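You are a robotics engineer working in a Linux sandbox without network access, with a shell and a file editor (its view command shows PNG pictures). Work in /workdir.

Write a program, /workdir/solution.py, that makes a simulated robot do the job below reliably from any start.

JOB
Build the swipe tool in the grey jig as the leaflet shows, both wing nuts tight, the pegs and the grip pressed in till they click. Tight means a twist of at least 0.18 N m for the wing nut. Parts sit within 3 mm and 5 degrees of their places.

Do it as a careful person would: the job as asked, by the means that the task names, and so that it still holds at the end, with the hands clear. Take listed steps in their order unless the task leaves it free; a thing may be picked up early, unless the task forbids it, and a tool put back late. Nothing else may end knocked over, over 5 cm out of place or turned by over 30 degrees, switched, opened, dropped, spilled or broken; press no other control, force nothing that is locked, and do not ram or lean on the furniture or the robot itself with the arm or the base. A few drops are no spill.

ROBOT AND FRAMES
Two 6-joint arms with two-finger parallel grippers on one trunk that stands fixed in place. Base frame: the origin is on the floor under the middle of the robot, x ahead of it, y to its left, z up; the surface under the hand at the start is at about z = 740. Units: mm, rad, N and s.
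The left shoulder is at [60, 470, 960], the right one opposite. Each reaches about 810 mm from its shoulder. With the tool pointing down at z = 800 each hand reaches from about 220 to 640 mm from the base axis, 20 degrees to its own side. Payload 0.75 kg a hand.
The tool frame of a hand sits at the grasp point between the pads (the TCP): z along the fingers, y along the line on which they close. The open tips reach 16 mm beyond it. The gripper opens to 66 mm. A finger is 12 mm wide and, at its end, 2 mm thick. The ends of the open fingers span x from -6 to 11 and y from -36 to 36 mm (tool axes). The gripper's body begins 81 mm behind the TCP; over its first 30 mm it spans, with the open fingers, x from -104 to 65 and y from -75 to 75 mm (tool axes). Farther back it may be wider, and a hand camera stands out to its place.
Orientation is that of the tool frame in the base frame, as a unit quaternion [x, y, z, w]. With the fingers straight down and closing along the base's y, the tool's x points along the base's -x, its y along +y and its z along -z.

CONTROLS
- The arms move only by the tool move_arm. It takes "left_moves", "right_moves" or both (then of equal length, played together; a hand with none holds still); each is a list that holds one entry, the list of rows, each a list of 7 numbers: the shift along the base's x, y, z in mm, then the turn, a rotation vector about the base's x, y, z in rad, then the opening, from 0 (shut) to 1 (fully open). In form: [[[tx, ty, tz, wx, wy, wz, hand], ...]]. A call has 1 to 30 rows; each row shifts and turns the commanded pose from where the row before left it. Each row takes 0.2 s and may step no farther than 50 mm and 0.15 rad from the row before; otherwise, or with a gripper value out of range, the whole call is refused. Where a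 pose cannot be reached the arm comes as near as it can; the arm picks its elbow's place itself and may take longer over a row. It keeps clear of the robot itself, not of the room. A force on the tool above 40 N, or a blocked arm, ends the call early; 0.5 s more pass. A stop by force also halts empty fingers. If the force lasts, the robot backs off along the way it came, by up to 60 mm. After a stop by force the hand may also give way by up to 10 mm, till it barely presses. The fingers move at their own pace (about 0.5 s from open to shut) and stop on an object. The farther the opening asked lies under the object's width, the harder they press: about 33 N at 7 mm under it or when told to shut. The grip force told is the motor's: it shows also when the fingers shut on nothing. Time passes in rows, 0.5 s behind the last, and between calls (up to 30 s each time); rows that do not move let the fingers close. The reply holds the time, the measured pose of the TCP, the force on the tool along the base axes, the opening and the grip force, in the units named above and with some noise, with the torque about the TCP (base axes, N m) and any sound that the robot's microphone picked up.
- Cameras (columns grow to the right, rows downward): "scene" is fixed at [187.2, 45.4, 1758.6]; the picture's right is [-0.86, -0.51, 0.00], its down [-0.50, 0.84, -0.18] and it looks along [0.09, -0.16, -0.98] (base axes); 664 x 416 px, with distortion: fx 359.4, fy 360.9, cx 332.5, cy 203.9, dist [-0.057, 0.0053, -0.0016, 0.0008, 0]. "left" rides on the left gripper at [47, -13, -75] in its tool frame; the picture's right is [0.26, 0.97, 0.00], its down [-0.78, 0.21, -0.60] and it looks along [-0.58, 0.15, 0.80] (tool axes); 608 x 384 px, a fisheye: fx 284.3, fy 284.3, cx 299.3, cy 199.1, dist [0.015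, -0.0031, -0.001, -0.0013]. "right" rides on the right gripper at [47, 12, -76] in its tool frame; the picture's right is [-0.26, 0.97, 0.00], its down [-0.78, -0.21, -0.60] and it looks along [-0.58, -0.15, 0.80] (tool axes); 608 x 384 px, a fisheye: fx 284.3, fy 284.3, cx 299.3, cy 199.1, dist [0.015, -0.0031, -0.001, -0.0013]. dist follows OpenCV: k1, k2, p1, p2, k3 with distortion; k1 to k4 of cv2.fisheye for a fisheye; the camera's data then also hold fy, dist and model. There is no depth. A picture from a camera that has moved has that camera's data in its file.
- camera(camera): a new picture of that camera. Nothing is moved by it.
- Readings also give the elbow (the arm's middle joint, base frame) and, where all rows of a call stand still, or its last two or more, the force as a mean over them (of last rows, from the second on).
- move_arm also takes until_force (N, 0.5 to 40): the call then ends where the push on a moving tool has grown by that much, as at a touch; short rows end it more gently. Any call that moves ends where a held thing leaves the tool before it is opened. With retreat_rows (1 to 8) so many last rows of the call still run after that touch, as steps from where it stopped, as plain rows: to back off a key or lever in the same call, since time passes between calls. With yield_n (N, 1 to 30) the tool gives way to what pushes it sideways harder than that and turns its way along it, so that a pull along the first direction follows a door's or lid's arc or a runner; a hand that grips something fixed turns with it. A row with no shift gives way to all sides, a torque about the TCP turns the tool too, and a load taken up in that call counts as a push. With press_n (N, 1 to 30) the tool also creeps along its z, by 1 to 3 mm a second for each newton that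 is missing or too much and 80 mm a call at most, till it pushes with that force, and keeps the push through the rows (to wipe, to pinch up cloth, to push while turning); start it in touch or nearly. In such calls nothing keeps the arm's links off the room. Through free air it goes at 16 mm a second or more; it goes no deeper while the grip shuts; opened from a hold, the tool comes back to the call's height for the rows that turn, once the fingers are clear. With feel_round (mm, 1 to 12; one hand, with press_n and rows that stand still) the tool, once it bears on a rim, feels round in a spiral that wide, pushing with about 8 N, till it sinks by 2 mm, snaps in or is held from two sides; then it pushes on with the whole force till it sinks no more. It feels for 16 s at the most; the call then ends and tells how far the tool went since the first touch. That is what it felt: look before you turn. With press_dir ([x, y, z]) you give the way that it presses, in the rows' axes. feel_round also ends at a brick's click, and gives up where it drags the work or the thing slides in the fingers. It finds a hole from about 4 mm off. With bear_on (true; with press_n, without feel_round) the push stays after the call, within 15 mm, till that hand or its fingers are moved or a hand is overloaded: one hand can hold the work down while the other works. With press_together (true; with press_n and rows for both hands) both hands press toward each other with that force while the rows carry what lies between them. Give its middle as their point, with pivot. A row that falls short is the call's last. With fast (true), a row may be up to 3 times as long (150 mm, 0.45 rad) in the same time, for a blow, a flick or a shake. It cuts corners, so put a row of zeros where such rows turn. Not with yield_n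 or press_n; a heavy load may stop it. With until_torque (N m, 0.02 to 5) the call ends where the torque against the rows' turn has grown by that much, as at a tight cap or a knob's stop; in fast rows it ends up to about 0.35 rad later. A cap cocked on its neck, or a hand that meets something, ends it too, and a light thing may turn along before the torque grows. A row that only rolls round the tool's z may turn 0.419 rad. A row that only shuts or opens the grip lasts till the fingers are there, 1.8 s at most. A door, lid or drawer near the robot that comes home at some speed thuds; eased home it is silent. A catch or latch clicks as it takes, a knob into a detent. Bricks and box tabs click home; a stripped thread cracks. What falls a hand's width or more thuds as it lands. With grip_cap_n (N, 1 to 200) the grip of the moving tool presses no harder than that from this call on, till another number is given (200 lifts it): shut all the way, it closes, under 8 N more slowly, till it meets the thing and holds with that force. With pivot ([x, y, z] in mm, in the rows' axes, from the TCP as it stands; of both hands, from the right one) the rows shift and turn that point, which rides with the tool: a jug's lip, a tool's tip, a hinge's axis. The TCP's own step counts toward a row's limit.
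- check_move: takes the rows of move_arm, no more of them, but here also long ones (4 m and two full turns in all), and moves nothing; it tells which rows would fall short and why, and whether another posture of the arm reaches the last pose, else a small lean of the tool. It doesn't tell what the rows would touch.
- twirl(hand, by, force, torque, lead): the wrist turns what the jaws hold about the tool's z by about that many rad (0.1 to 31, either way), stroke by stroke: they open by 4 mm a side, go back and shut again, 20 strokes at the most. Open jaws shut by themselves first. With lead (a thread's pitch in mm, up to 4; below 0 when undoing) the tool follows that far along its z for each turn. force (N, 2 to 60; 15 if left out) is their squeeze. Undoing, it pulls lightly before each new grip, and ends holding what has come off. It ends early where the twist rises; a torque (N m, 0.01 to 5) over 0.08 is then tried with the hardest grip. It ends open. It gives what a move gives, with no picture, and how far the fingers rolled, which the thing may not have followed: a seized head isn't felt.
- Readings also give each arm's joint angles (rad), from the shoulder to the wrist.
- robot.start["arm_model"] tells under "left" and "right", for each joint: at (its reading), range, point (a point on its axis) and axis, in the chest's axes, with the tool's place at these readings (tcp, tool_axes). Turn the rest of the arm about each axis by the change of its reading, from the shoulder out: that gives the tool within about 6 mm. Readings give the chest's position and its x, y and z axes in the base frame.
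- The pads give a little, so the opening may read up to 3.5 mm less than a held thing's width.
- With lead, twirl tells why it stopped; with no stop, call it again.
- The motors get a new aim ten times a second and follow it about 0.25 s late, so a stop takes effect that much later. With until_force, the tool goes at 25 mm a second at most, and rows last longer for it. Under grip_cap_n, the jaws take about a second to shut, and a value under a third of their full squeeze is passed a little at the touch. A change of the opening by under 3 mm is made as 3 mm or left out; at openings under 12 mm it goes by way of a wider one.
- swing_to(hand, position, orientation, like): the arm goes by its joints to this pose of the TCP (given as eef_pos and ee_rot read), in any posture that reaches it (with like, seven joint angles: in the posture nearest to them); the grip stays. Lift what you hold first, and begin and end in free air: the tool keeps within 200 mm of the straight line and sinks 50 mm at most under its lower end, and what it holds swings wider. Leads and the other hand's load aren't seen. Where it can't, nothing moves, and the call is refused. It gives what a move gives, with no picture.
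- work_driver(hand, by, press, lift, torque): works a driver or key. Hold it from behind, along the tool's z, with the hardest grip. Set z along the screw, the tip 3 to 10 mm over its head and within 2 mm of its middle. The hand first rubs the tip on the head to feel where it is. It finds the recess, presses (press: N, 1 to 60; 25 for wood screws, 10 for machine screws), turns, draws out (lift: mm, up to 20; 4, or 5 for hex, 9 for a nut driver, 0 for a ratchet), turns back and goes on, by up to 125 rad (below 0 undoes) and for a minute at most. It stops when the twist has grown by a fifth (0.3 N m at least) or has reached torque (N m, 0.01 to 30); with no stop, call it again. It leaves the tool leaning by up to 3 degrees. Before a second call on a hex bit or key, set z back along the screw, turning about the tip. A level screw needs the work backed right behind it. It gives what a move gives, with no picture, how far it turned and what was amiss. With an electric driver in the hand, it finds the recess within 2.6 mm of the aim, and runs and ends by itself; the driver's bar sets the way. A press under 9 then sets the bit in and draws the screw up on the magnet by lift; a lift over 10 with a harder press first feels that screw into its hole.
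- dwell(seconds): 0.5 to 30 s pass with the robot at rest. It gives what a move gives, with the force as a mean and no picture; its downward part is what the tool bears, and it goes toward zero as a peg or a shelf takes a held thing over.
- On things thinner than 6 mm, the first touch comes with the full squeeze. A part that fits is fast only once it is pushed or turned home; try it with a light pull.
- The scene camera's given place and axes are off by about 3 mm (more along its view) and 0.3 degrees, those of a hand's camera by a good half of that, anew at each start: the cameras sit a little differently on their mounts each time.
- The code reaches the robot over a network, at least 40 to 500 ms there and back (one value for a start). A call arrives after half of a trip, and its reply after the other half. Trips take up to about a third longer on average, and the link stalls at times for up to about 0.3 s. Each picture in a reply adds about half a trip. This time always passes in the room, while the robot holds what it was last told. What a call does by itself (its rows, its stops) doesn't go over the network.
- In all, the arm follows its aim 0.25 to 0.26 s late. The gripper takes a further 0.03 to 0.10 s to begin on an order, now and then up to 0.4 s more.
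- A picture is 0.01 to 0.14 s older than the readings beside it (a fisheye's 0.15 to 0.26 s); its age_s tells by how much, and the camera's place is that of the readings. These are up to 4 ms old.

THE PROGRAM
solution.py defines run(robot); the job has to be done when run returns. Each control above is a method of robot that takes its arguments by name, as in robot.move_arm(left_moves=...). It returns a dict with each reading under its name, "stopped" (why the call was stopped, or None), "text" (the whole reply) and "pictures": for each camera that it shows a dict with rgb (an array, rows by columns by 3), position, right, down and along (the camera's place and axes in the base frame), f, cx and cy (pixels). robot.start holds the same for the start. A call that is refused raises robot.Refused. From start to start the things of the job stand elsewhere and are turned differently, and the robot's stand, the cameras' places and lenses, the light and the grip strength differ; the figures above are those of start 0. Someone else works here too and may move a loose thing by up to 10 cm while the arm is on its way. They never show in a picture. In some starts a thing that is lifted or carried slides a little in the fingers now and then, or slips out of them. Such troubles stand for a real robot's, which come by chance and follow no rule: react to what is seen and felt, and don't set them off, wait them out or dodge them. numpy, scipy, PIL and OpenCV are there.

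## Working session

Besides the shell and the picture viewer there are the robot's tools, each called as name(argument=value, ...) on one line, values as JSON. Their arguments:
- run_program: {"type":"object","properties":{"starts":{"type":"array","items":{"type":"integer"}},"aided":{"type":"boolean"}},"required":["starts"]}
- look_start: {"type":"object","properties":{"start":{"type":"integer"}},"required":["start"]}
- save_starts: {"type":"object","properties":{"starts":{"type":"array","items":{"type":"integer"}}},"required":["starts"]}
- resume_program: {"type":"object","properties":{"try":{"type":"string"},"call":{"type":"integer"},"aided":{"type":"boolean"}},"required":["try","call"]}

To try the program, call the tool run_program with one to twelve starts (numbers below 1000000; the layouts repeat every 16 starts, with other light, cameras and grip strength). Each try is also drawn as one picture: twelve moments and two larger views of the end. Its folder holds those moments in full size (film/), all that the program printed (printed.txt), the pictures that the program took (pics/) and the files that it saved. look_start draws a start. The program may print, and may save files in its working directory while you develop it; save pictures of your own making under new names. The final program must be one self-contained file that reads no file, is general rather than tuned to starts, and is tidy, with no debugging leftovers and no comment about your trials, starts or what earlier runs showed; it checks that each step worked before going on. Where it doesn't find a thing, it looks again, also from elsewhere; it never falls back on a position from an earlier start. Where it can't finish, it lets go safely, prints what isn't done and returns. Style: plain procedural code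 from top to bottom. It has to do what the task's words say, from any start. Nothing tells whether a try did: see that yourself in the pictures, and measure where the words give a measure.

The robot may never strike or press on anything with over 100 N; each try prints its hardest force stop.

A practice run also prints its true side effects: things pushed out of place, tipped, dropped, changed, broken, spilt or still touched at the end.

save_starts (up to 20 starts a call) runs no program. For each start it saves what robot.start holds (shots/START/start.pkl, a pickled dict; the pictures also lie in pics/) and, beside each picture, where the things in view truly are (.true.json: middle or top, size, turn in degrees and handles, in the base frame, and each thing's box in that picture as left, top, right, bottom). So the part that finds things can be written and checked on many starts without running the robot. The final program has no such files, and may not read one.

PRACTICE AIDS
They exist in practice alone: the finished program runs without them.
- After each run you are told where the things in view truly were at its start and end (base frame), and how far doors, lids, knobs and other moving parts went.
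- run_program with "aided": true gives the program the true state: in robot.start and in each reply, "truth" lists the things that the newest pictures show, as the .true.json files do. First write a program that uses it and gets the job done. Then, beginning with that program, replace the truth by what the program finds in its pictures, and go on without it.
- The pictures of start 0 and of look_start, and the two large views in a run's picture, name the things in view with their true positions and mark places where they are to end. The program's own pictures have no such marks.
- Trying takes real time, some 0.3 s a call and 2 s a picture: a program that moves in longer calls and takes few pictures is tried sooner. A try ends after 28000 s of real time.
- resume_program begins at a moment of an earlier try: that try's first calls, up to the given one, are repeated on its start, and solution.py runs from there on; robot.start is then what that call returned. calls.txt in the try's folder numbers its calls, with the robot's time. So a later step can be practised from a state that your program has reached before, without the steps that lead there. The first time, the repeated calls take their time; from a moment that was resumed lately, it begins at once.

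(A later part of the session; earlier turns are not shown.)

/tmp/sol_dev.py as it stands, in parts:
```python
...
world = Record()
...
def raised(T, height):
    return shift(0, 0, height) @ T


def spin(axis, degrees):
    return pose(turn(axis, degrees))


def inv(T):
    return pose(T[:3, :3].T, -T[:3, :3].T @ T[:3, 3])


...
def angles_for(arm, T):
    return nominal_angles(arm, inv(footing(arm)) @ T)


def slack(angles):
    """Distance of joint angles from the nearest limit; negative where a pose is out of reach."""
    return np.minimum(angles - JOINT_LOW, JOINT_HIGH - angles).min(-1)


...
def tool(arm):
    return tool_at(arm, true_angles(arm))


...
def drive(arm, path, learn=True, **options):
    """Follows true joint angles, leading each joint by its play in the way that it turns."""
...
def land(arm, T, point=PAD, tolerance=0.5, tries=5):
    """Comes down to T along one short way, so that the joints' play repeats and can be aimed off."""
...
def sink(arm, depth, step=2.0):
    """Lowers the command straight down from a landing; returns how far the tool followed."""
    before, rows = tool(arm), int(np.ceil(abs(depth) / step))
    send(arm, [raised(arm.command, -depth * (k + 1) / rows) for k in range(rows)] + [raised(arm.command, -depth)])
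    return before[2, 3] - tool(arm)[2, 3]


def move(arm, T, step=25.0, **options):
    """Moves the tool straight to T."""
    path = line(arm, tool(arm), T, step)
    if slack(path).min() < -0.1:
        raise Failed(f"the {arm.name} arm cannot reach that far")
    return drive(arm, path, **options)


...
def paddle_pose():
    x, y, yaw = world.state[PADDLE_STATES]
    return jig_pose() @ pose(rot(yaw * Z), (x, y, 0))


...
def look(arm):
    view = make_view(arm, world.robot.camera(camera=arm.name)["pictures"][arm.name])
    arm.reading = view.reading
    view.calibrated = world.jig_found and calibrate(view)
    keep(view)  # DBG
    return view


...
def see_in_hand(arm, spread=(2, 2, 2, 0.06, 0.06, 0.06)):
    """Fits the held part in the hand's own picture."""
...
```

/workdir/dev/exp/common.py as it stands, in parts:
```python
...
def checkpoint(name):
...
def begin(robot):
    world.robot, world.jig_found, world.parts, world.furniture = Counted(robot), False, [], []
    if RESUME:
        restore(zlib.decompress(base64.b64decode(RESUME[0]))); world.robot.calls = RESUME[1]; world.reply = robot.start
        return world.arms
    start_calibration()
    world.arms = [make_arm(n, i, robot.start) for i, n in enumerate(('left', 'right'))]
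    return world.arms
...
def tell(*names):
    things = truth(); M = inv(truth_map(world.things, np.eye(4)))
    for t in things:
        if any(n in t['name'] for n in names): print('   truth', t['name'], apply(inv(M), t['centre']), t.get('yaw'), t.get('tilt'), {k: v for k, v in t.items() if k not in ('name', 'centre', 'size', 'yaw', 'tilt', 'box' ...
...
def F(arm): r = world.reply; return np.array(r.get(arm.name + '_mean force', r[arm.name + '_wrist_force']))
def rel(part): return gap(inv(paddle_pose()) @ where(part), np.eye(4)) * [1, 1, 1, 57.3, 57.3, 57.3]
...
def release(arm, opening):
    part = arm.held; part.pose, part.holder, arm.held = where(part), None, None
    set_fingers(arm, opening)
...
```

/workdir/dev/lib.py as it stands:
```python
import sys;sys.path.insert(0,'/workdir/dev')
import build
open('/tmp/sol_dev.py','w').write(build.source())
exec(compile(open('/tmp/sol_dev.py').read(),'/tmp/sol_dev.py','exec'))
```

```bash
cd /workdir/dev; cat exp/common.py exp/e13.py dbg.py build.py show.py; ls ../runs
```

```text
class Counted:
    def __init__(self, robot, calls=0): self.r, self.calls, self.Refused, self.start = robot, calls, robot.Refused, robot.start
    def __getattr__(self, name):
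        def call(**k):
            self.calls += 1
            reply = getattr(self.r, name)(**k)
            for t in reply.get('truth', []): pass
            if 'truth' in reply: self.truth = reply['truth']
            return reply
        return call
def checkpoint(name):
    robot = world.robot; d = {k: v for k, v in vars(world).items() if k not in ('robot', 'reply', 'views')}
    class P(pickle.Pickler):
        def persistent_id(self, o):
            if o is Record: return 'Record'
            if isinstance(o, Record) and hasattr(o, 'solids'):
                for k, v in globals().items():
                    if v is o and k.isupper(): return k
    with open(f'cp_{name}.pkl', 'wb') as f: P(f).dump(d)
    print(f'== checkpoint {name} call {robot.calls} t={world.reply["time_s"]}')
def restore(blob):
    import io
    class U(pickle.Unpickler):
        def persistent_load(self, k): return globals()[k]
    vars(world).update(U(io.BytesIO(blob)).load())
def begin(robot):
    world.robot, world.jig_found, world.parts, world.furniture = Counted(robot), False, [], []
    if RESUME:
        restore(zlib.decompress(base64.b64decode(RESUME[0]))); world.robot.calls = RESUME[1]; world.reply = robot.start
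        return world.arms
    start_calibration()
    world.arms = [make_arm(n, i, robot.start) for i, n in enumerate(('left', 'right'))]
    return world.arms
def truth(name=None):
    things = world.robot.camera(camera='scene')['truth']
    return [t for t in things if name is None or t['name'] == name]
def tell(*names):
    things = truth(); M = inv(truth_map(world.things, np.eye(4)))
    for t in things:
        if any(n in t['name'] for n in names): print('   truth', t['name'], apply(inv(M), t['centre']), t.get('yaw'), t.get('tilt'), {k: v for k, v in t.items() if k not in ('name', 'centre', 'size', 'yaw', 'tilt', 'box')})
def calibrate_arm(arm):
    centre = np.array([430., 0, 760])
    for k, (yaw, lean, roll, d) in enumerate([(0, 15, 0, 290), (25, 15, 0, 230), (-40, 25, 0, 200), (-90, 10, 20, 180), (-150, -30, 0, 180), (150, -25, -10, 170), (80, 10, -25, 170), (10, 45, 0, 160), (0, 0, 0, 150), (-20, 25, 25, 150)]):
        if world.jig_found: centre = apply(jig_pose(), (-45, 0, 0))
        T = gaze(arm, centre, facing(outward(arm, centre) + yaw, lean, roll), d)
        while slack(angles_for(arm, T)) < 0:
            T[:2, 3] += 10 * unit(arm.shoulder - T[:3, 3])[:2]
            if T[0, 3] < 200: break
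        else:
            travel(arm, T)
            if k < 2:
                f, world.jig_found = world.jig_found, False
                v = look(arm); world.jig_found = f; spot_jig(v); VIEWS.pop(); keep(v)
            else: v = look(arm)
            print(arm.name, k, [np.round(np.hstack(l), 2).tolist() for l in v.log], gap(T, tool(arm))[:3])
LEAFLET_ = make_shape([box((0, 6), (-215, 215), (0, 330))])
REST_ = make_shape([box((-60, 60), (-84, 84), (0, 8)), box((43, 53), (-84, 84), (0, 20)), box((-53, -43), (-84, 84), (0, 20))])
BLOCK_ = make_shape([box((-90, 90), (-62, 62), (0, 14))])
def aided_world():
    world.things = things = truth(); M = truth_map(things, jig_pose())
    for t in things:
        flat = M @ pose(turn(Z, t.get('yaw', 0) + 90), (*t['centre'][:2], 740))
        if t['name'] in SHAPES(): world.parts.append(Record(name=t['name'], shape=SHAPES()[t['name']], pose=truth_pose(t, M), holder=None))
        if t['name'] == 'leaflet': world.furniture.append((LEAFLET_, flat @ shift(-96, 0, 0) @ spin(Y, 36)))
        if t['name'] == 'strip rest': world.furniture.append((REST_, flat))
        if t['name'] == 'parts block': world.furniture.append((BLOCK_, flat))
def guarded(f):
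    import traceback
    def run(robot):
        try: f(robot)
        except Exception: print(traceback.format_exc())
        finally: dump()
    return run
def part_named(name, k=0): return [p for p in world.parts if name in p.name][k]
def refine(part, views, cov=(2, 2, 2, .04, .04, .04)):
    f = fit(views, part.shape, part.pose, np.diag(cov) ** 2)
    print('   refine', part.name, f.count, round(f.share, 2), gap(inv(part.pose) @ f.pose, np.eye(4)) * [1, 1, 1, 57, 57, 57]); part.pose = f.pose
    for v in views: VIEWS[v.index]['fits'] = [(part.name, f.pose)]
    return f
def watch(arm, point, yaws=(0,), leans=(20,), d=130):
    views = []
    for yaw, lean in zip(yaws, leans):
        for extra in (0, 10, 20, 30, 40):
            T = gaze(arm, point, facing(outward(arm, point) + yaw, lean + extra), d)
            if ease(arm, T[None], arm.width, obstacles())[0] > 3:
                travel(arm, T); views.append(look(arm)); break
    return views
def F(arm): r = world.reply; return np.array(r.get(arm.name + '_mean force', r[arm.name + '_wrist_force']))
def rel(part): return gap(inv(paddle_pose()) @ where(part), np.eye(4)) * [1, 1, 1, 57.3, 57.3, 57.3]
def choose(arms, part, grasps, cost, goals, opening, release):
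    best = []
    for arm in arms:
        a = ease(arm, part.pose @ grasps, opening, obstacles([part]))
        for goal in goals:
            b = ease(arm, goal @ grasps, release, obstacles([part]))
            score = np.minimum(np.minimum(a, b), 1.0) * 10 + 20 * np.minimum(slack(angles_for(arm, goal @ grasps)), .2) + 10 * np.minimum(slack(angles_for(arm, part.pose @ grasps)), .2) - cost
            k = score.argmax(); best.append((score[k], a[k], b[k], k, arm, goal))
    return max(best, key=lambda b: b[0])
def pick(arm, part, grasp, opening, force):
    set_fingers(arm, opening)
    T = part.pose @ grasp
    travel(arm, raised(T, 35)); land(arm, raised(T, 22), tolerance=1.2, tries=3); v = look(arm)
    e = land(arm, T, tolerance=0.8, tries=4)
    w = set_fingers(arm, 0, force, rows=8)
    print('   picked', part.name, 'err', round(e, 2), 'width', w, 'grip', world.reply[arm.name + '_grip_force'])
    part.in_hand, part.holder, arm.held = inv(tool(arm)) @ part.pose, arm, part
    part.in_hand[1, 3] = inv(grasp)[1, 3]
    move(arm, raised(T, 35), 12)
def release(arm, opening):
    part = arm.held; part.pose, part.holder, arm.held = where(part), None, None
    set_fingers(arm, opening)
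def do_strips(left):
    for name, z, x, w, force in (('sheet', 0, 16, 56, 10), ('rubber', 2, 0, 20, 15), ('bar', 5, 0, 22, 25)):
        part = part_named(name); world.tag = name
        set_fingers(left, 66)
        refine(part, watch(left, part.pose[:3, 3], (30, -60, 100), (15, 15, 0), 150))
        opts = [(h, l) for h in (90, -90) for l in range(-45, 56, 5)]
        thick = part.shape.boxes[0][0][2]
        grasps = np.array([reaching((x, 0, thick), h, l, 4.5 + thick) for h, l in opts])
        goals = [paddle_pose() @ shift(0, 0, z + 8) @ spin(Z, a) for a in ((0,) if name == 'sheet' else (0, 180))]
        s, a, b, k, arm, goal = choose([left], part, grasps, np.array([abs(l - 10) * .05 for h, l in opts]), goals, min(66, w + 16), w + 6)
        print(name, opts[k], s, a, b); goal = inv(paddle_pose()) @ goal
        pick(arm, part, grasps[k], min(66, w + 16), force)
        see_in_hand(arm, (1, 1.5, 1.5, .03, .03, .02)); sp = (.5, .7, .7, .02, .02, .01)
        at = lambda h: paddle_pose() @ raised(goal, h - z - 8) @ inv(part.in_hand)
        travel(arm, at(55)); see_in_hand(arm, sp)
        move(arm, at(36), 10); see_in_hand(arm, sp)
        for n, off in enumerate([(0, 0), (0, 0), (.7, 0), (-.7, 0), (0, .7), (0, -.7)]):
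            e = land(arm, shift(*off, 0) @ at(27.5), part.in_hand[:3, 3], 0.6)
            print('  over', round(e, 2), rel(part), 'bias', arm.bias * [1, 1, 1, 1e3, 1e3, 1e3])
            d = sink(arm, 6.5); print('  down', round(d, 1), rel(part), F(arm)); see_in_hand(arm, sp)
            if rel(part)[2] < 23: break
        sink(arm, rel(part)[2] - z - 8); print('  low', rel(part), F(arm))
        release(arm, min(66, w + 8)); move(arm, raised(tool(arm), 50)); tell(name, 'paddle')
        part.pose = paddle_pose() @ raised(goal, -8)
        if name == 'sheet': part.pose = part.pose @ shift(15, 0, 0) @ spin(Y, 12) @ shift(-15, 0, 0)
        else: part_named('sheet').pose = paddle_pose()
        checkpoint(name + '_on')
    park(left)
@guarded
def run(robot):
    left, right = begin(robot)
    park(left); calibrate_arm(right); park(right); calibrate_arm(left); park(left)
    aided_world()
    checkpoint('cal')
    do_strips(left)
    checkpoint('strips')
    arm = right; world.tag = 'nut'
    part = part_named('nut', 0)
    refine(part, watch(arm, apply(part.pose, (0, 0, 9)), (0, -70, 70), (15, 25, 25), 115), (1.5, 1.5, 1.5, .03, .03, .03))
    opts = [(h, l, s) for h in (0, 180) for l in range(-60, 61, 5) for s in (-1.5, 0, 1.5)]
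    grasps = np.array([grasp_at((0, 0, 13), h, l, 3.5, s) for h, l, s in opts])
    goals = [paddle_pose() @ shift(0, -STUD, 22) @ spin(Z, a) for a in range(0, 180, 10)]
    s, a, b, k, arm, goal = choose([arm], part, grasps, np.array([abs(s) * .2 + (l < 0) * 3 for h, l, s in opts]), goals, 44, 38)
    print('nut', opts[k], s, a, b); goal = inv(paddle_pose()) @ goal
    pick(arm, part, grasps[k], 44, 20); tell('nut')
    see_in_hand(arm, (1, 1, 1, .04, .06, .04)); sp = (.5, .5, .5, .02, .04, .02)
    at = lambda h: paddle_pose() @ raised(goal, h - 22) @ inv(part.in_hand)
    travel(arm, at(55)); see_in_hand(arm, sp)
    move(arm, at(36), 10); see_in_hand(arm, sp); tell('nut')
    world.goal = goal
    checkpoint('nut_over')
    for n in range(3):
        e = land(arm, at(27.5), part.in_hand[:3, 3], 0.5); print('  over', round(e, 2), rel(part))
        d = sink(arm, 6.5); print('  down', round(d, 1), rel(part), F(arm)); see_in_hand(arm, sp); tell('nut')
    print(world.reply['text'])
    checkpoint('nut_down')
import pickle, time, json, base64, zlib
np.set_printoptions(precision=2, suppress=True, linewidth=200)
TRACE, VIEWS = [], []
def trace(arm, rows, reply):
    TRACE.append(dict(arm=arm.name, rows=rows, command=arm.command.copy(), aim=arm.aim.copy(), way=arm.way.copy(), droop=arm.droop.copy(), play=arm.play.copy(),
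                      reading=arm.reading.copy(), tool=tool(arm), reply={k: v for k, v in reply.items() if k != 'pictures'}))
def keep(view):
    d = {k: v for k, v in vars(view).items() if k not in ('arm', 'rgb', 'covers')}
    d.update(name=view.arm.name, jpg=cv2.imencode('.png', view.rgb.astype(np.uint8))[1], paddle=paddle_pose(), call=len(TRACE), tag=getattr(world, 'tag', ''))
    view.index = len(VIEWS)
    VIEWS.append(d)
def dump():
    st = dict(state=world.state, covariance=world.covariance, arms=[{k: v for k, v in vars(a).items() if k != 'held'} for a in world.arms], things=getattr(world, 'things', None))
    pickle.dump(dict(trace=TRACE, views=VIEWS, **st), open('log.pkl', 'wb'))
def load_view(d):
    v = Record(**d); v.rgb = cv2.imdecode(d['jpg'], 1).astype(np.float32); v.covers = []
    return v
def canvas(view, s=2):
    return cv2.resize(view.rgb[..., ::-1].clip(0, 255).astype(np.uint8), None, fx=s, fy=s, interpolation=cv2.INTER_CUBIC)
def dots(im, uv, s=2, col=(0, 255, 0), r=10):
    for p in (uv + .5) * s - .5:
        if np.abs(p).max() < 9000: cv2.circle(im, (int(round(p[0] * 16)), int(round(p[1] * 16))), r, col, -1, cv2.LINE_AA, 4)
    return im
def overlay(view, items, s=2, im=None):
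    im = canvas(view, s) if im is None else im
    for k, (shape, T) in enumerate(items):
        dots(im, edge_geometry(view, T, visible_edges(view, shape, T))[0], s, [(0, 255, 0), (255, 0, 255), (255, 255, 0), (0, 0, 255)][k % 4])
    return im
def crop(im, view, point, s, half):
    c = ((pixels(view, np.array(point, float)) + .5) * s).astype(int)
    return cv2.getRectSubPix(im, (2 * half, 2 * half), (float(c[0]) - .5, float(c[1]) - .5))
def tile(ims, cols):
    ims = list(ims)
    while len(ims) % cols: ims.append(ims[0] * 0)
    return np.vstack([np.hstack(ims[k:k + cols]) for k in range(0, len(ims), cols)])
SHAPES = lambda: {'swipe sheet': SHEET, 'rubber strip': RUBBER, 'clamp bar': BAR, 'wing nut': NUT, 'guide peg': PEG, 'teal grip': GRIP}
def truth_map(things, J):
    c = [t for t in things if t['name'] == 'swipe paddle'][0]['centre']
    return J @ shift(-(round((c[0] + 67.5 - 445.5) / 50) * 50 + 445.5), -(round((c[1] - 25) / 50) * 50 + 25), -760)
def truth_pose(t, M):
    T, n, tilt = M @ pose(turn(Z, t['yaw']), t['centre']), t['name'], t.get('tilt', 0)
    if n == 'swipe sheet': return T @ spin(Z, 90) @ shift(-16, 0, -1)
    if n == 'rubber strip': return T @ spin(Z, 90) @ shift(0, 0, -1.5)
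    if n == 'clamp bar': return T @ spin(Z, 90) @ shift(0, 0, -3)
    if n == 'wing nut': return T @ spin(X, tilt) @ spin(Z, 90) @ shift(0, 0, -9)
    if n == 'guide peg': return T @ spin(Y, tilt) @ shift(0, 0, -8)
    if n == 'teal grip': return T @ spin(Z, 90) @ shift(0, 0, -4)
    return T
import sys,glob,os,re
def resume():
    if len(sys.argv)<4: return 'RESUME = None'
    import zlib,base64
    folder=glob.glob('/workdir/runs/'+sys.argv[2]+'*')[0]
    call=int(re.findall(r'== checkpoint %s call (\d+)'%sys.argv[3],open(folder+'/printed.txt').read())[-1])
    print('resume',os.path.basename(folder),'call',call)
    return 'RESUME = %r, %d'%(base64.b64encode(zlib.compress(open(folder+'/cp_%s.pkl'%sys.argv[3],'rb').read())).decode(),call)
def source(exp=None,final=False,upto='99'):
    d=os.path.dirname(os.path.abspath(__file__))
    parts=[open(f).read().strip('\n') for f in sorted(glob.glob(d+'/src/*.py')) if os.path.basename(f)[:2]<=upto]
    if not final: parts.insert(2,open(d+'/dbg.py').read())
    if exp: parts.append(resume());parts.append(open(d+'/exp/common.py').read());parts.append(open(d+'/exp/'+exp+'.py').read())
    s='\n\n\n'.join(parts)+'\n'
    if final: s=''.join(l for l in s.splitlines(True) if '# DBG' not in l)
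    return s
if __name__=='__main__':
    a=sys.argv[1] if len(sys.argv)>1 else None
    s=source(None,True) if a=='final' else source(a)
    compile(s,'solution.py','exec');open('/workdir/solution.py','w').write(s);print(len(s.splitlines()),'lines')
import sys,glob
exec(open('/workdir/dev/lib.py').read())
L=pickle.load(open(glob.glob('/workdir/runs/'+sys.argv[1]+'*')[0]+'/log.pkl','rb'))
V=L['views']
if len(sys.argv)==2:
    print(' '.join(f"{k}:{v['name'][0]}/{v['tag']}" for k,v in enumerate(V)));sys.exit()
ks=eval('np.r_['+sys.argv[2]+']'); s=float(sys.argv[3]) if len(sys.argv)>3 else 1; half=int(sys.argv[4]) if len(sys.argv)>4 else 0
world.parts=[];ims=[]
for k in ks:
    v=load_view(V[k]); v.covers=finger_covers(v); fits=V[k].get('fits',[])
    im=overlay(v,[(SHAPES()[n],T) for n,T in fits],s)
    if half:
        p=apply(v.paddle,eval(sys.argv[5])) if len(sys.argv)>5 else apply(fits[0][1],(0,0,6)) if fits else apply(v.paddle,(0,0,15))
        im=crop(im,v,p,s,half)
    cv2.putText(im,f"{k} {v.name[0]} {v.tag}",(4,16),0,.55,(0,255,255),1,cv2.LINE_AA); ims.append(im)
cv2.imwrite('/tmp/m.png',tile(ims,max(1,min(len(ims),1850//ims[0].shape[1]))))
002_start0
003_start0
004_start15
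004_start3
005_start0
006_start0
007_start0
008_start0
008_start3
009_start0
010_start0
010_start3
011_start0
012_start0
012_start3
013_start0
```

View /workdir/start0/pics/000_scene.png

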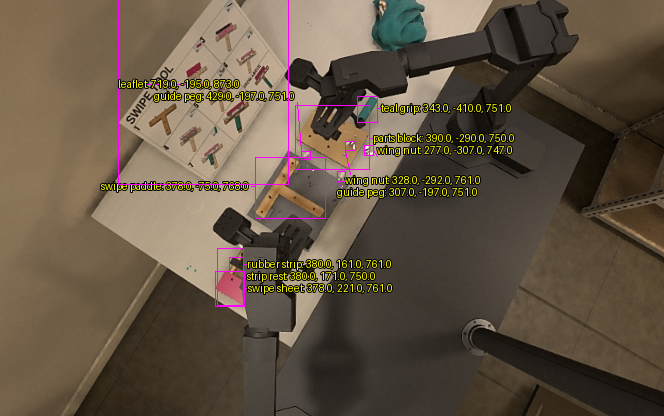

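```bash
cd /workdir/dev; rm -f /tmp/m.png; python3 show.py 013 54,55,56,57,58,60 4 280; tail -40 ../runs/013_start0/printed.txt
```

```text
   in hand 39 0.39 [ 0.07  0.15  0.07  0.53 -0.44  0.23] [(42, 1.0, 1.5)]
   truth wing nut [  0.5 -36.   48. ] 48.0 2 {'foot_top_z': [799.0, 817.0]}
   truth wing nut [-168.5 -232.   -13. ] -32.0 90 {'foot_top_z': [740.0, 754.0]}
== checkpoint nut_over call 208 t=395.0
  over 0.39 [  0.24 -35.74  27.23   0.13  -0.07 140.17]
  down 3.6 [ -0.05 -35.67  23.59   0.14   0.   140.05] [-0.9 -0.2  3.4]
   in hand 42 0.42 [ 0.08 -0.04  0.09  0.26  0.65  0.11] [(41, 0.98, 2.1)]
   truth wing nut [  0.5 -36.   35. ] 48.0 1 {'foot_top_z': [786.0, 804.0]}
   truth wing nut [-168.5 -232.   -13. ] -32.0 90 {'foot_top_z': [740.0, 754.0]}
  over 0.46 [  0.05 -35.94  28.39  -0.08   0.02 140.18]
  down 3.8 [  0.22 -35.11  24.55  -0.2   -0.32 140.21] [1.  0.6 3.9]
   in hand 42 0.43 [0.06 0.08 0.03 0.23 0.23 0.29] [(41, 0.98, 1.3)]
   truth wing nut [ -0.5 -36.   36. ] 48.0 2 {'foot_top_z': [786.0, 805.0]}
   truth wing nut [-168.5 -232.   -13. ] -32.0 90 {'foot_top_z': [740.0, 754.0]}
  over 0.48 [ -0.45 -35.9   27.28   0.09  -0.   139.92]
  down 3.8 [ -0.88 -35.94  23.53   0.29   0.19 140.03] [-1.6 -4.9  4. ]
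   in hand 42 0.42 [0.06 0.12 0.11 0.12 0.29 0.02] [(41, 0.95, 0.4)]
   truth wing nut [ -0.5 -37.   35. ] 47.0 3 {'foot_top_z': [785.0, 804.0]}
   truth wing nut [-168.5 -232.   -13. ] -32.0 90 {'foot_top_z': [740.0, 754.0]}
time_s: 419.3
left_eef_pos: [323.6, 455.1, 986.5]
left_ee_rot: [-0.032, 0.999, 0.017, 0.012]
left_wrist_force: [0.5, 0.0, 0.2]
left_torque: [-0.01, 0.01, 0.0]
left_width: 30.0
left_grip_force: 0.1
left_joint angles: [0.084, -0.291, 0.0, 2.128, -0.038, 1.29, 0.157]
left_elbow: [31.1, 472.0, 1264.1]
right_eef_pos: [437.2, -116.4, 801.8]
right_ee_rot: [0.347, 0.88, -0.133, 0.296]
right_wrist_force: [-1.6, -4.9, 4.0]
right_torque: [-0.2, 0.14, -0.24]
right_width: 30.8
right_grip_force: 18.8
right_joint angles: [0.986, 0.873, 0.0, 1.215, -0.674, 1.292, 2.009]
right_elbow: [207.9, -246.1, 1107.1]
right joints allow a turn about the tool's z of: [1.047, -5.061]
chest position: [0.1, 0.0, 959.9]
chest axes: [[1.0, 0.0, 0.0], [0.0, 1.0, 0.0], [0.0, 0.0, 1.0]]
== checkpoint nut_down call 229 t=419.3
```

View /tmp/m.png

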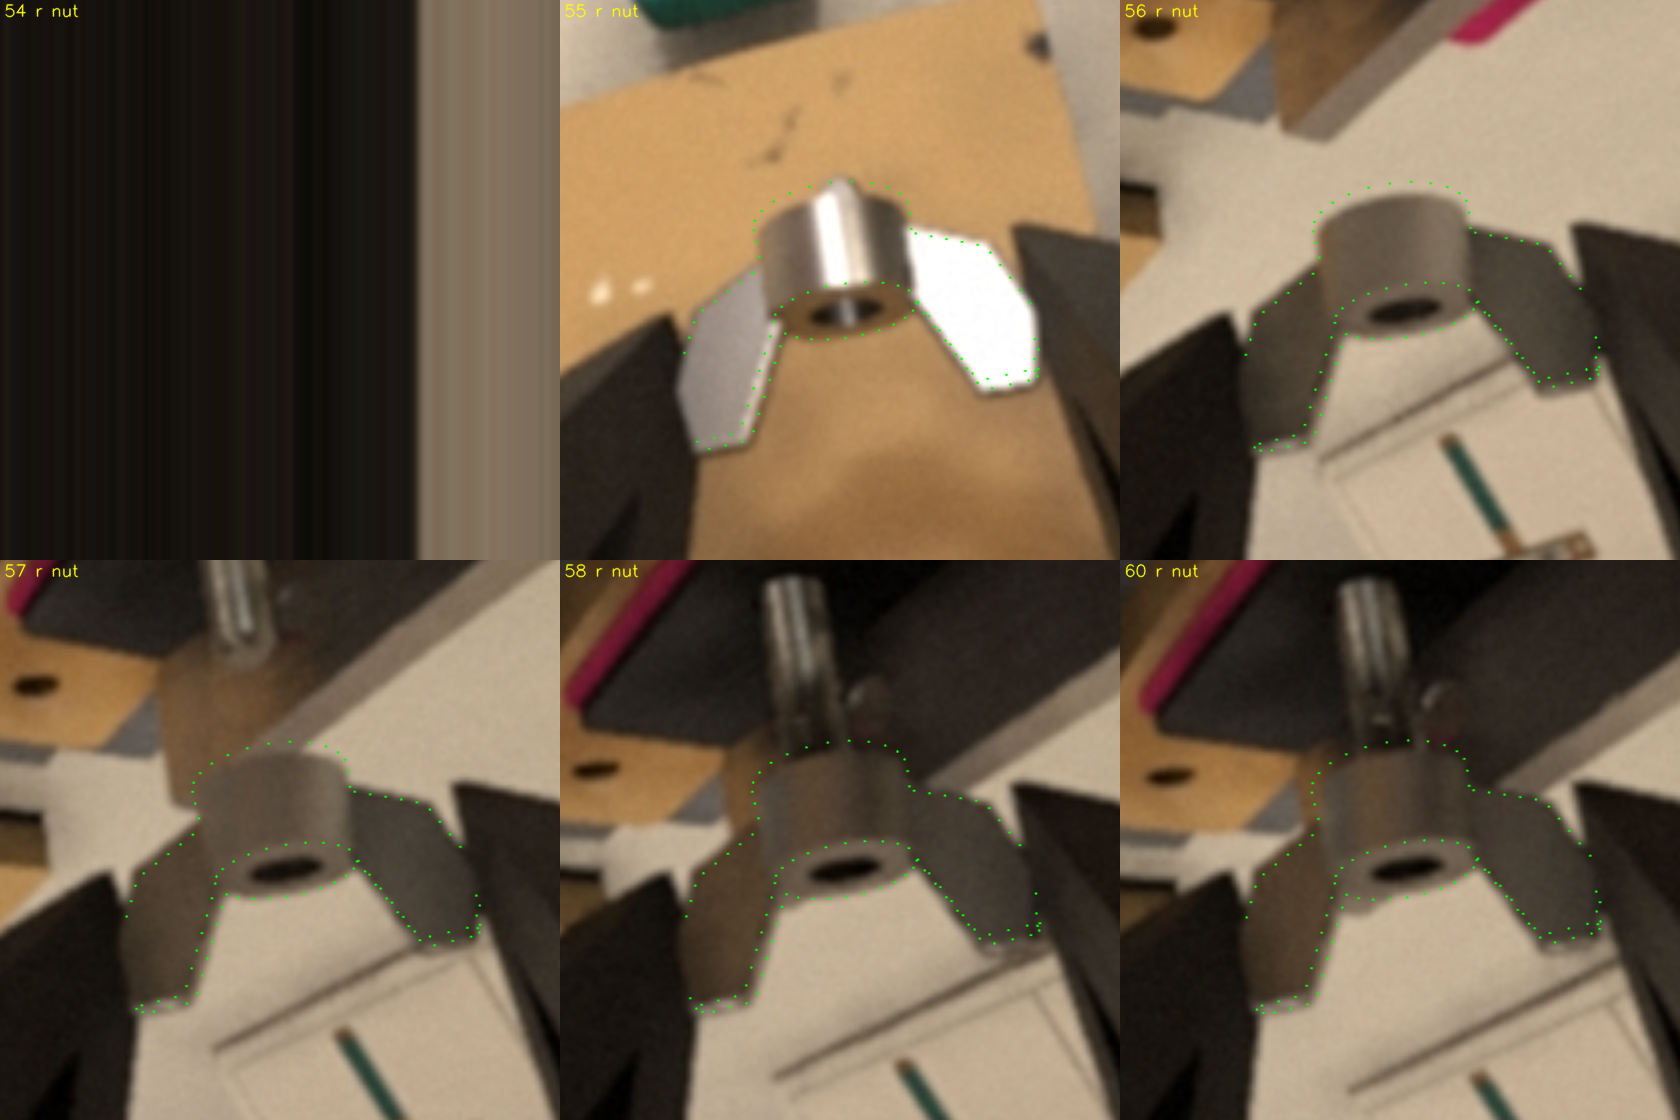

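```bash
cd /workdir/dev; cat > exp/e14.py <<'E'
def said(r):
    return [l for l in r.text.split('\n') if not any(l.startswith(k) for k in ('time_s','left_','right_','chest','right j','left j'))]
@guarded
def run(robot):
    left, right = begin(robot)
    arm = right; part = arm.held; world.tag='turn'
    at = lambda h, a: paddle_pose() @ raised(world.goal, h - 22) @ spin(Z, a) @ inv(part.in_hand)
    print([(a, round(float(slack(angles_for(arm, at(22, a)))), 2)) for a in range(-180, 181, 15)])
    move(arm, at(34, 0), 5)
    a0 = max(a for a in range(0, 120, 10) if all(slack(angles_for(arm, at(30, b))) > 0.05 for b in range(0, a + 1, 10)))
    a1 = min(a for a in range(0, -200, -10) if all(slack(angles_for(arm, at(22, b))) > 0.05 for b in range(0, a - 1, -10)))
    print(a0, a1)
    drive(arm, np.array([angles_for(arm, at(34, a)) for a in range(0, a0 + 1, 5)])); see_in_hand(arm, (.3, .3, .3, .02, .04, .02))
    e = land(arm, at(27.5, a0), part.in_hand[:3, 3], 0.5); print('  over', round(e, 2), rel(part))
    d = sink(arm, 8); print('  down', round(d, 1), rel(part), F(arm)); tell('nut')
    for a in range(a0 - 20, a1 - 1, -20):
        r = drive(arm, np.array([angles_for(arm, at(21, b)) for b in range(a + 16, a - 1, -4)]), learn=False)
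        print(a, rel(part), F(arm), world.reply['right_torque'], r.stopped, said(r)); see_in_hand(arm, (.3, .3, .3, .02, .04, .02)); tell('nut')
    checkpoint('turned')
    release(arm, 42); look(arm); tell('nut')
    move(arm, raised(tool(arm), 40)); look(arm); tell('nut')
    checkpoint('released')
E
python3 build.py e14 013_start0 nut_down
```

```text
resume 013_start0 call 229
1083 lines
```

resume_program(try="013_start0", call=229, aided=true)

```text
start 0: the program ran to its end; ended at 446 s after 25 calls; force stops 0; side effects: none; picture: runs/014_start0/film.png
truly, at the start (base frame, mm): swipe sheet middle [378.0, 221.0, 761.0], turned 2.0 degrees; rubber strip middle [380.0, 161.0, 761.0], turned 2.0 degrees; clamp bar middle [383.0, 108.0, 763.0], turned 2.0 degrees; wing nut middle [328.0, -292.0, 761.0], turned -179.0 degrees; wing nut middle [277.0, -307.0, 747.0], turned -32.0 degrees; guide peg middle [307.0, -197.0, 751.0], turned -95.0 degrees; guide peg middle [429.0, -197.0, 751.0], turned -105.0 degrees; teal grip middle [343.0, -410.0, 751.0], turned 0.0 degrees; parts block middle [390.0, -290.0, 750.0], turned -90.0 degrees; swipe paddle middle [378.0, -75.0, 768.0], turned -90.0 degrees; strip rest middle [380.0, 171.0, 750.0], turned -88.0 degrees; leaflet middle [719.0, -195.0, 873.0], turned -90.0 degrees
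truly, at the end (base frame, mm): swipe sheet middle [460.0, -75.0, 762.0], turned -90.0 degrees; rubber strip middle [444.0, -75.0, 764.0], turned -90.0 degrees; clamp bar middle [458.0, -79.0, 774.0], turned -90.0 degrees; wing nut middle [445.0, -111.0, 787.0], turned 51.0 degrees; wing nut middle [277.0, -307.0, 747.0], turned -32.0 degrees; guide peg middle [307.0, -197.0, 751.0], turned -95.0 degrees; guide peg middle [429.0, -197.0, 751.0], turned -105.0 degrees; teal grip middle [343.0, -410.0, 751.0], turned 0.0 degrees; swipe paddle middle [377.0, -75.0, 768.0], turned -90.0 degrees; parts block middle [390.0, -290.0, 750.0], turned -90.0 degrees; leaflet middle [719.0, -195.0, 873.0], turned -90.0 degrees; strip rest middle [380.0, 171.0, 750.0], turned -88.0 degrees
[(-180, 0.13), (-165, -0.03), (-150, -0.42), (-135, -0.42), (-120, -0.42), (-105, -0.42), (-90, -0.42), (-75, -0.42), (-60, -0.42), (-45, -0.42), (-30, -0.1), (-15, 0.09), (0, 0.22), (15, 0.33), (30, 0.42), (45, 0.37), (60, 0.15), (75, -0.07), (90, -0.11), (105, 0.1), (120, 0.32), (135, 0.44), (150, 0.35), (165, 0.25), (180, 0.13)]
60 -10
   in hand 48 0.48 [ 0.05 -0.06 -0.07 -0.19 -0.11  0.08] [(99, 0.94, 6.1)]
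  over 0.52 [   0.45  -36.08   27.95   -0.03    0.45 -160.08]
  down 5.4 [   0.9   -35.45   22.51    0.15    0.38 -159.82] [ 0.2 -0.6  6.1]
   truth wing nut [  0.5 -35.   34. ] 108.0 3 {'foot_top_z': [784.0, 803.0]}
   truth wing nut [-168.5 -232.   -13. ] -32.0 90 {'foot_top_z': [740.0, 754.0]}
40 [ -1.06 -35.25  22.8    0.01  -0.11 179.92] [-5.5 -9.9  3.3] [0.21, -0.01, 0.3] None []
   in hand 42 0.42 [ 0.02 -0.17 -0.14 -0.47 -0.41  0.05] [(80, 0.89, 2.8)]
   truth wing nut [ -0.5 -35.   34. ] 87.0 3 {'foot_top_z': [784.0, 804.0]}
   truth wing nut [-168.5 -232.   -13. ] -32.0 90 {'foot_top_z': [740.0, 754.0]}
20 [ -0.52 -34.83  22.44   0.16  -0.28 160.19] [ -6.6 -10.    3.3] [0.24, -0.07, 0.3] None []
   in hand 46 0.46 [-0.01 -0.07 -0.05 -0.21 -0.06  0.34] [(46, 0.88, 0.9)]
   truth wing nut [ -0.5 -36.   34. ] 67.0 3 {'foot_top_z': [785.0, 804.0]}
   truth wing nut [-168.5 -232.   -13. ] -32.0 90 {'foot_top_z': [740.0, 754.0]}
0 [ -0.73 -34.88  22.4   -0.22   0.13 139.99] [ -8.2 -12.6   4.6] [0.22, -0.12, 0.24] None []
   in hand 39 0.4 [ 0.01  0.03  0.07  0.27 -0.19  0.1 ] [(42, 0.98, 3.2)]
   truth wing nut [ -0.5 -35.   34. ] 47.0 2 {'foot_top_z': [784.0, 803.0]}
   truth wing nut [-168.5 -232.   -13. ] -32.0 90 {'foot_top_z': [740.0, 754.0]}
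== checkpoint turned call 248 t=441.2
   truth wing nut [ -0.5 -36.   27. ] 51.0 0 {'foot_top_z': [778.0, 796.0]}
   truth wing nut [-168.5 -232.   -13. ] -32.0 90 {'foot_top_z': [740.0, 754.0]}
   truth wing nut [ -0.5 -36.   27. ] 51.0 0 {'foot_top_z': [778.0, 796.0]}
   truth wing nut [-168.5 -232.   -13. ] -32.0 90 {'foot_top_z': [740.0, 754.0]}
== checkpoint released call 254 t=445.0
```

```bash
cd /workdir/dev; rm -f /tmp/m.png; python3 show.py 014; python3 show.py 014 0,1,4,5,6 3 300 "(0,-36,22)"; cat ../runs/014_start0/calls.txt | tail -12
```

```text
0:r/turn 1:r/turn 2:r/turn 3:r/turn 4:r/turn 5:r/turn
243 438.6 s move_arm
244 439.0 s camera
245 439.3 s camera
246 441.2 s move_arm
247 441.4 s camera
248 441.7 s camera
249 443.2 s move_arm
250 443.4 s camera
251 443.7 s camera
252 445.0 s move_arm
253 445.2 s camera
254 445.5 s cameraTraceback (most recent call last):
  File "/workdir/dev/show.py", line 10, in <module>
    v=load_view(V[k]); v.covers=finger_covers(v); fits=V[k].get('fits',[])
                ~^^^
IndexError: list index out of range
```

View /tmp/m.png

```text
The path /tmp/m.png does not exist. Please provide a valid path.
```

```bash
cd /workdir/dev; python3 show.py 014 0,1,3,4,5 3 300 "(0,-36,22)"
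```

```text
(no output)
```

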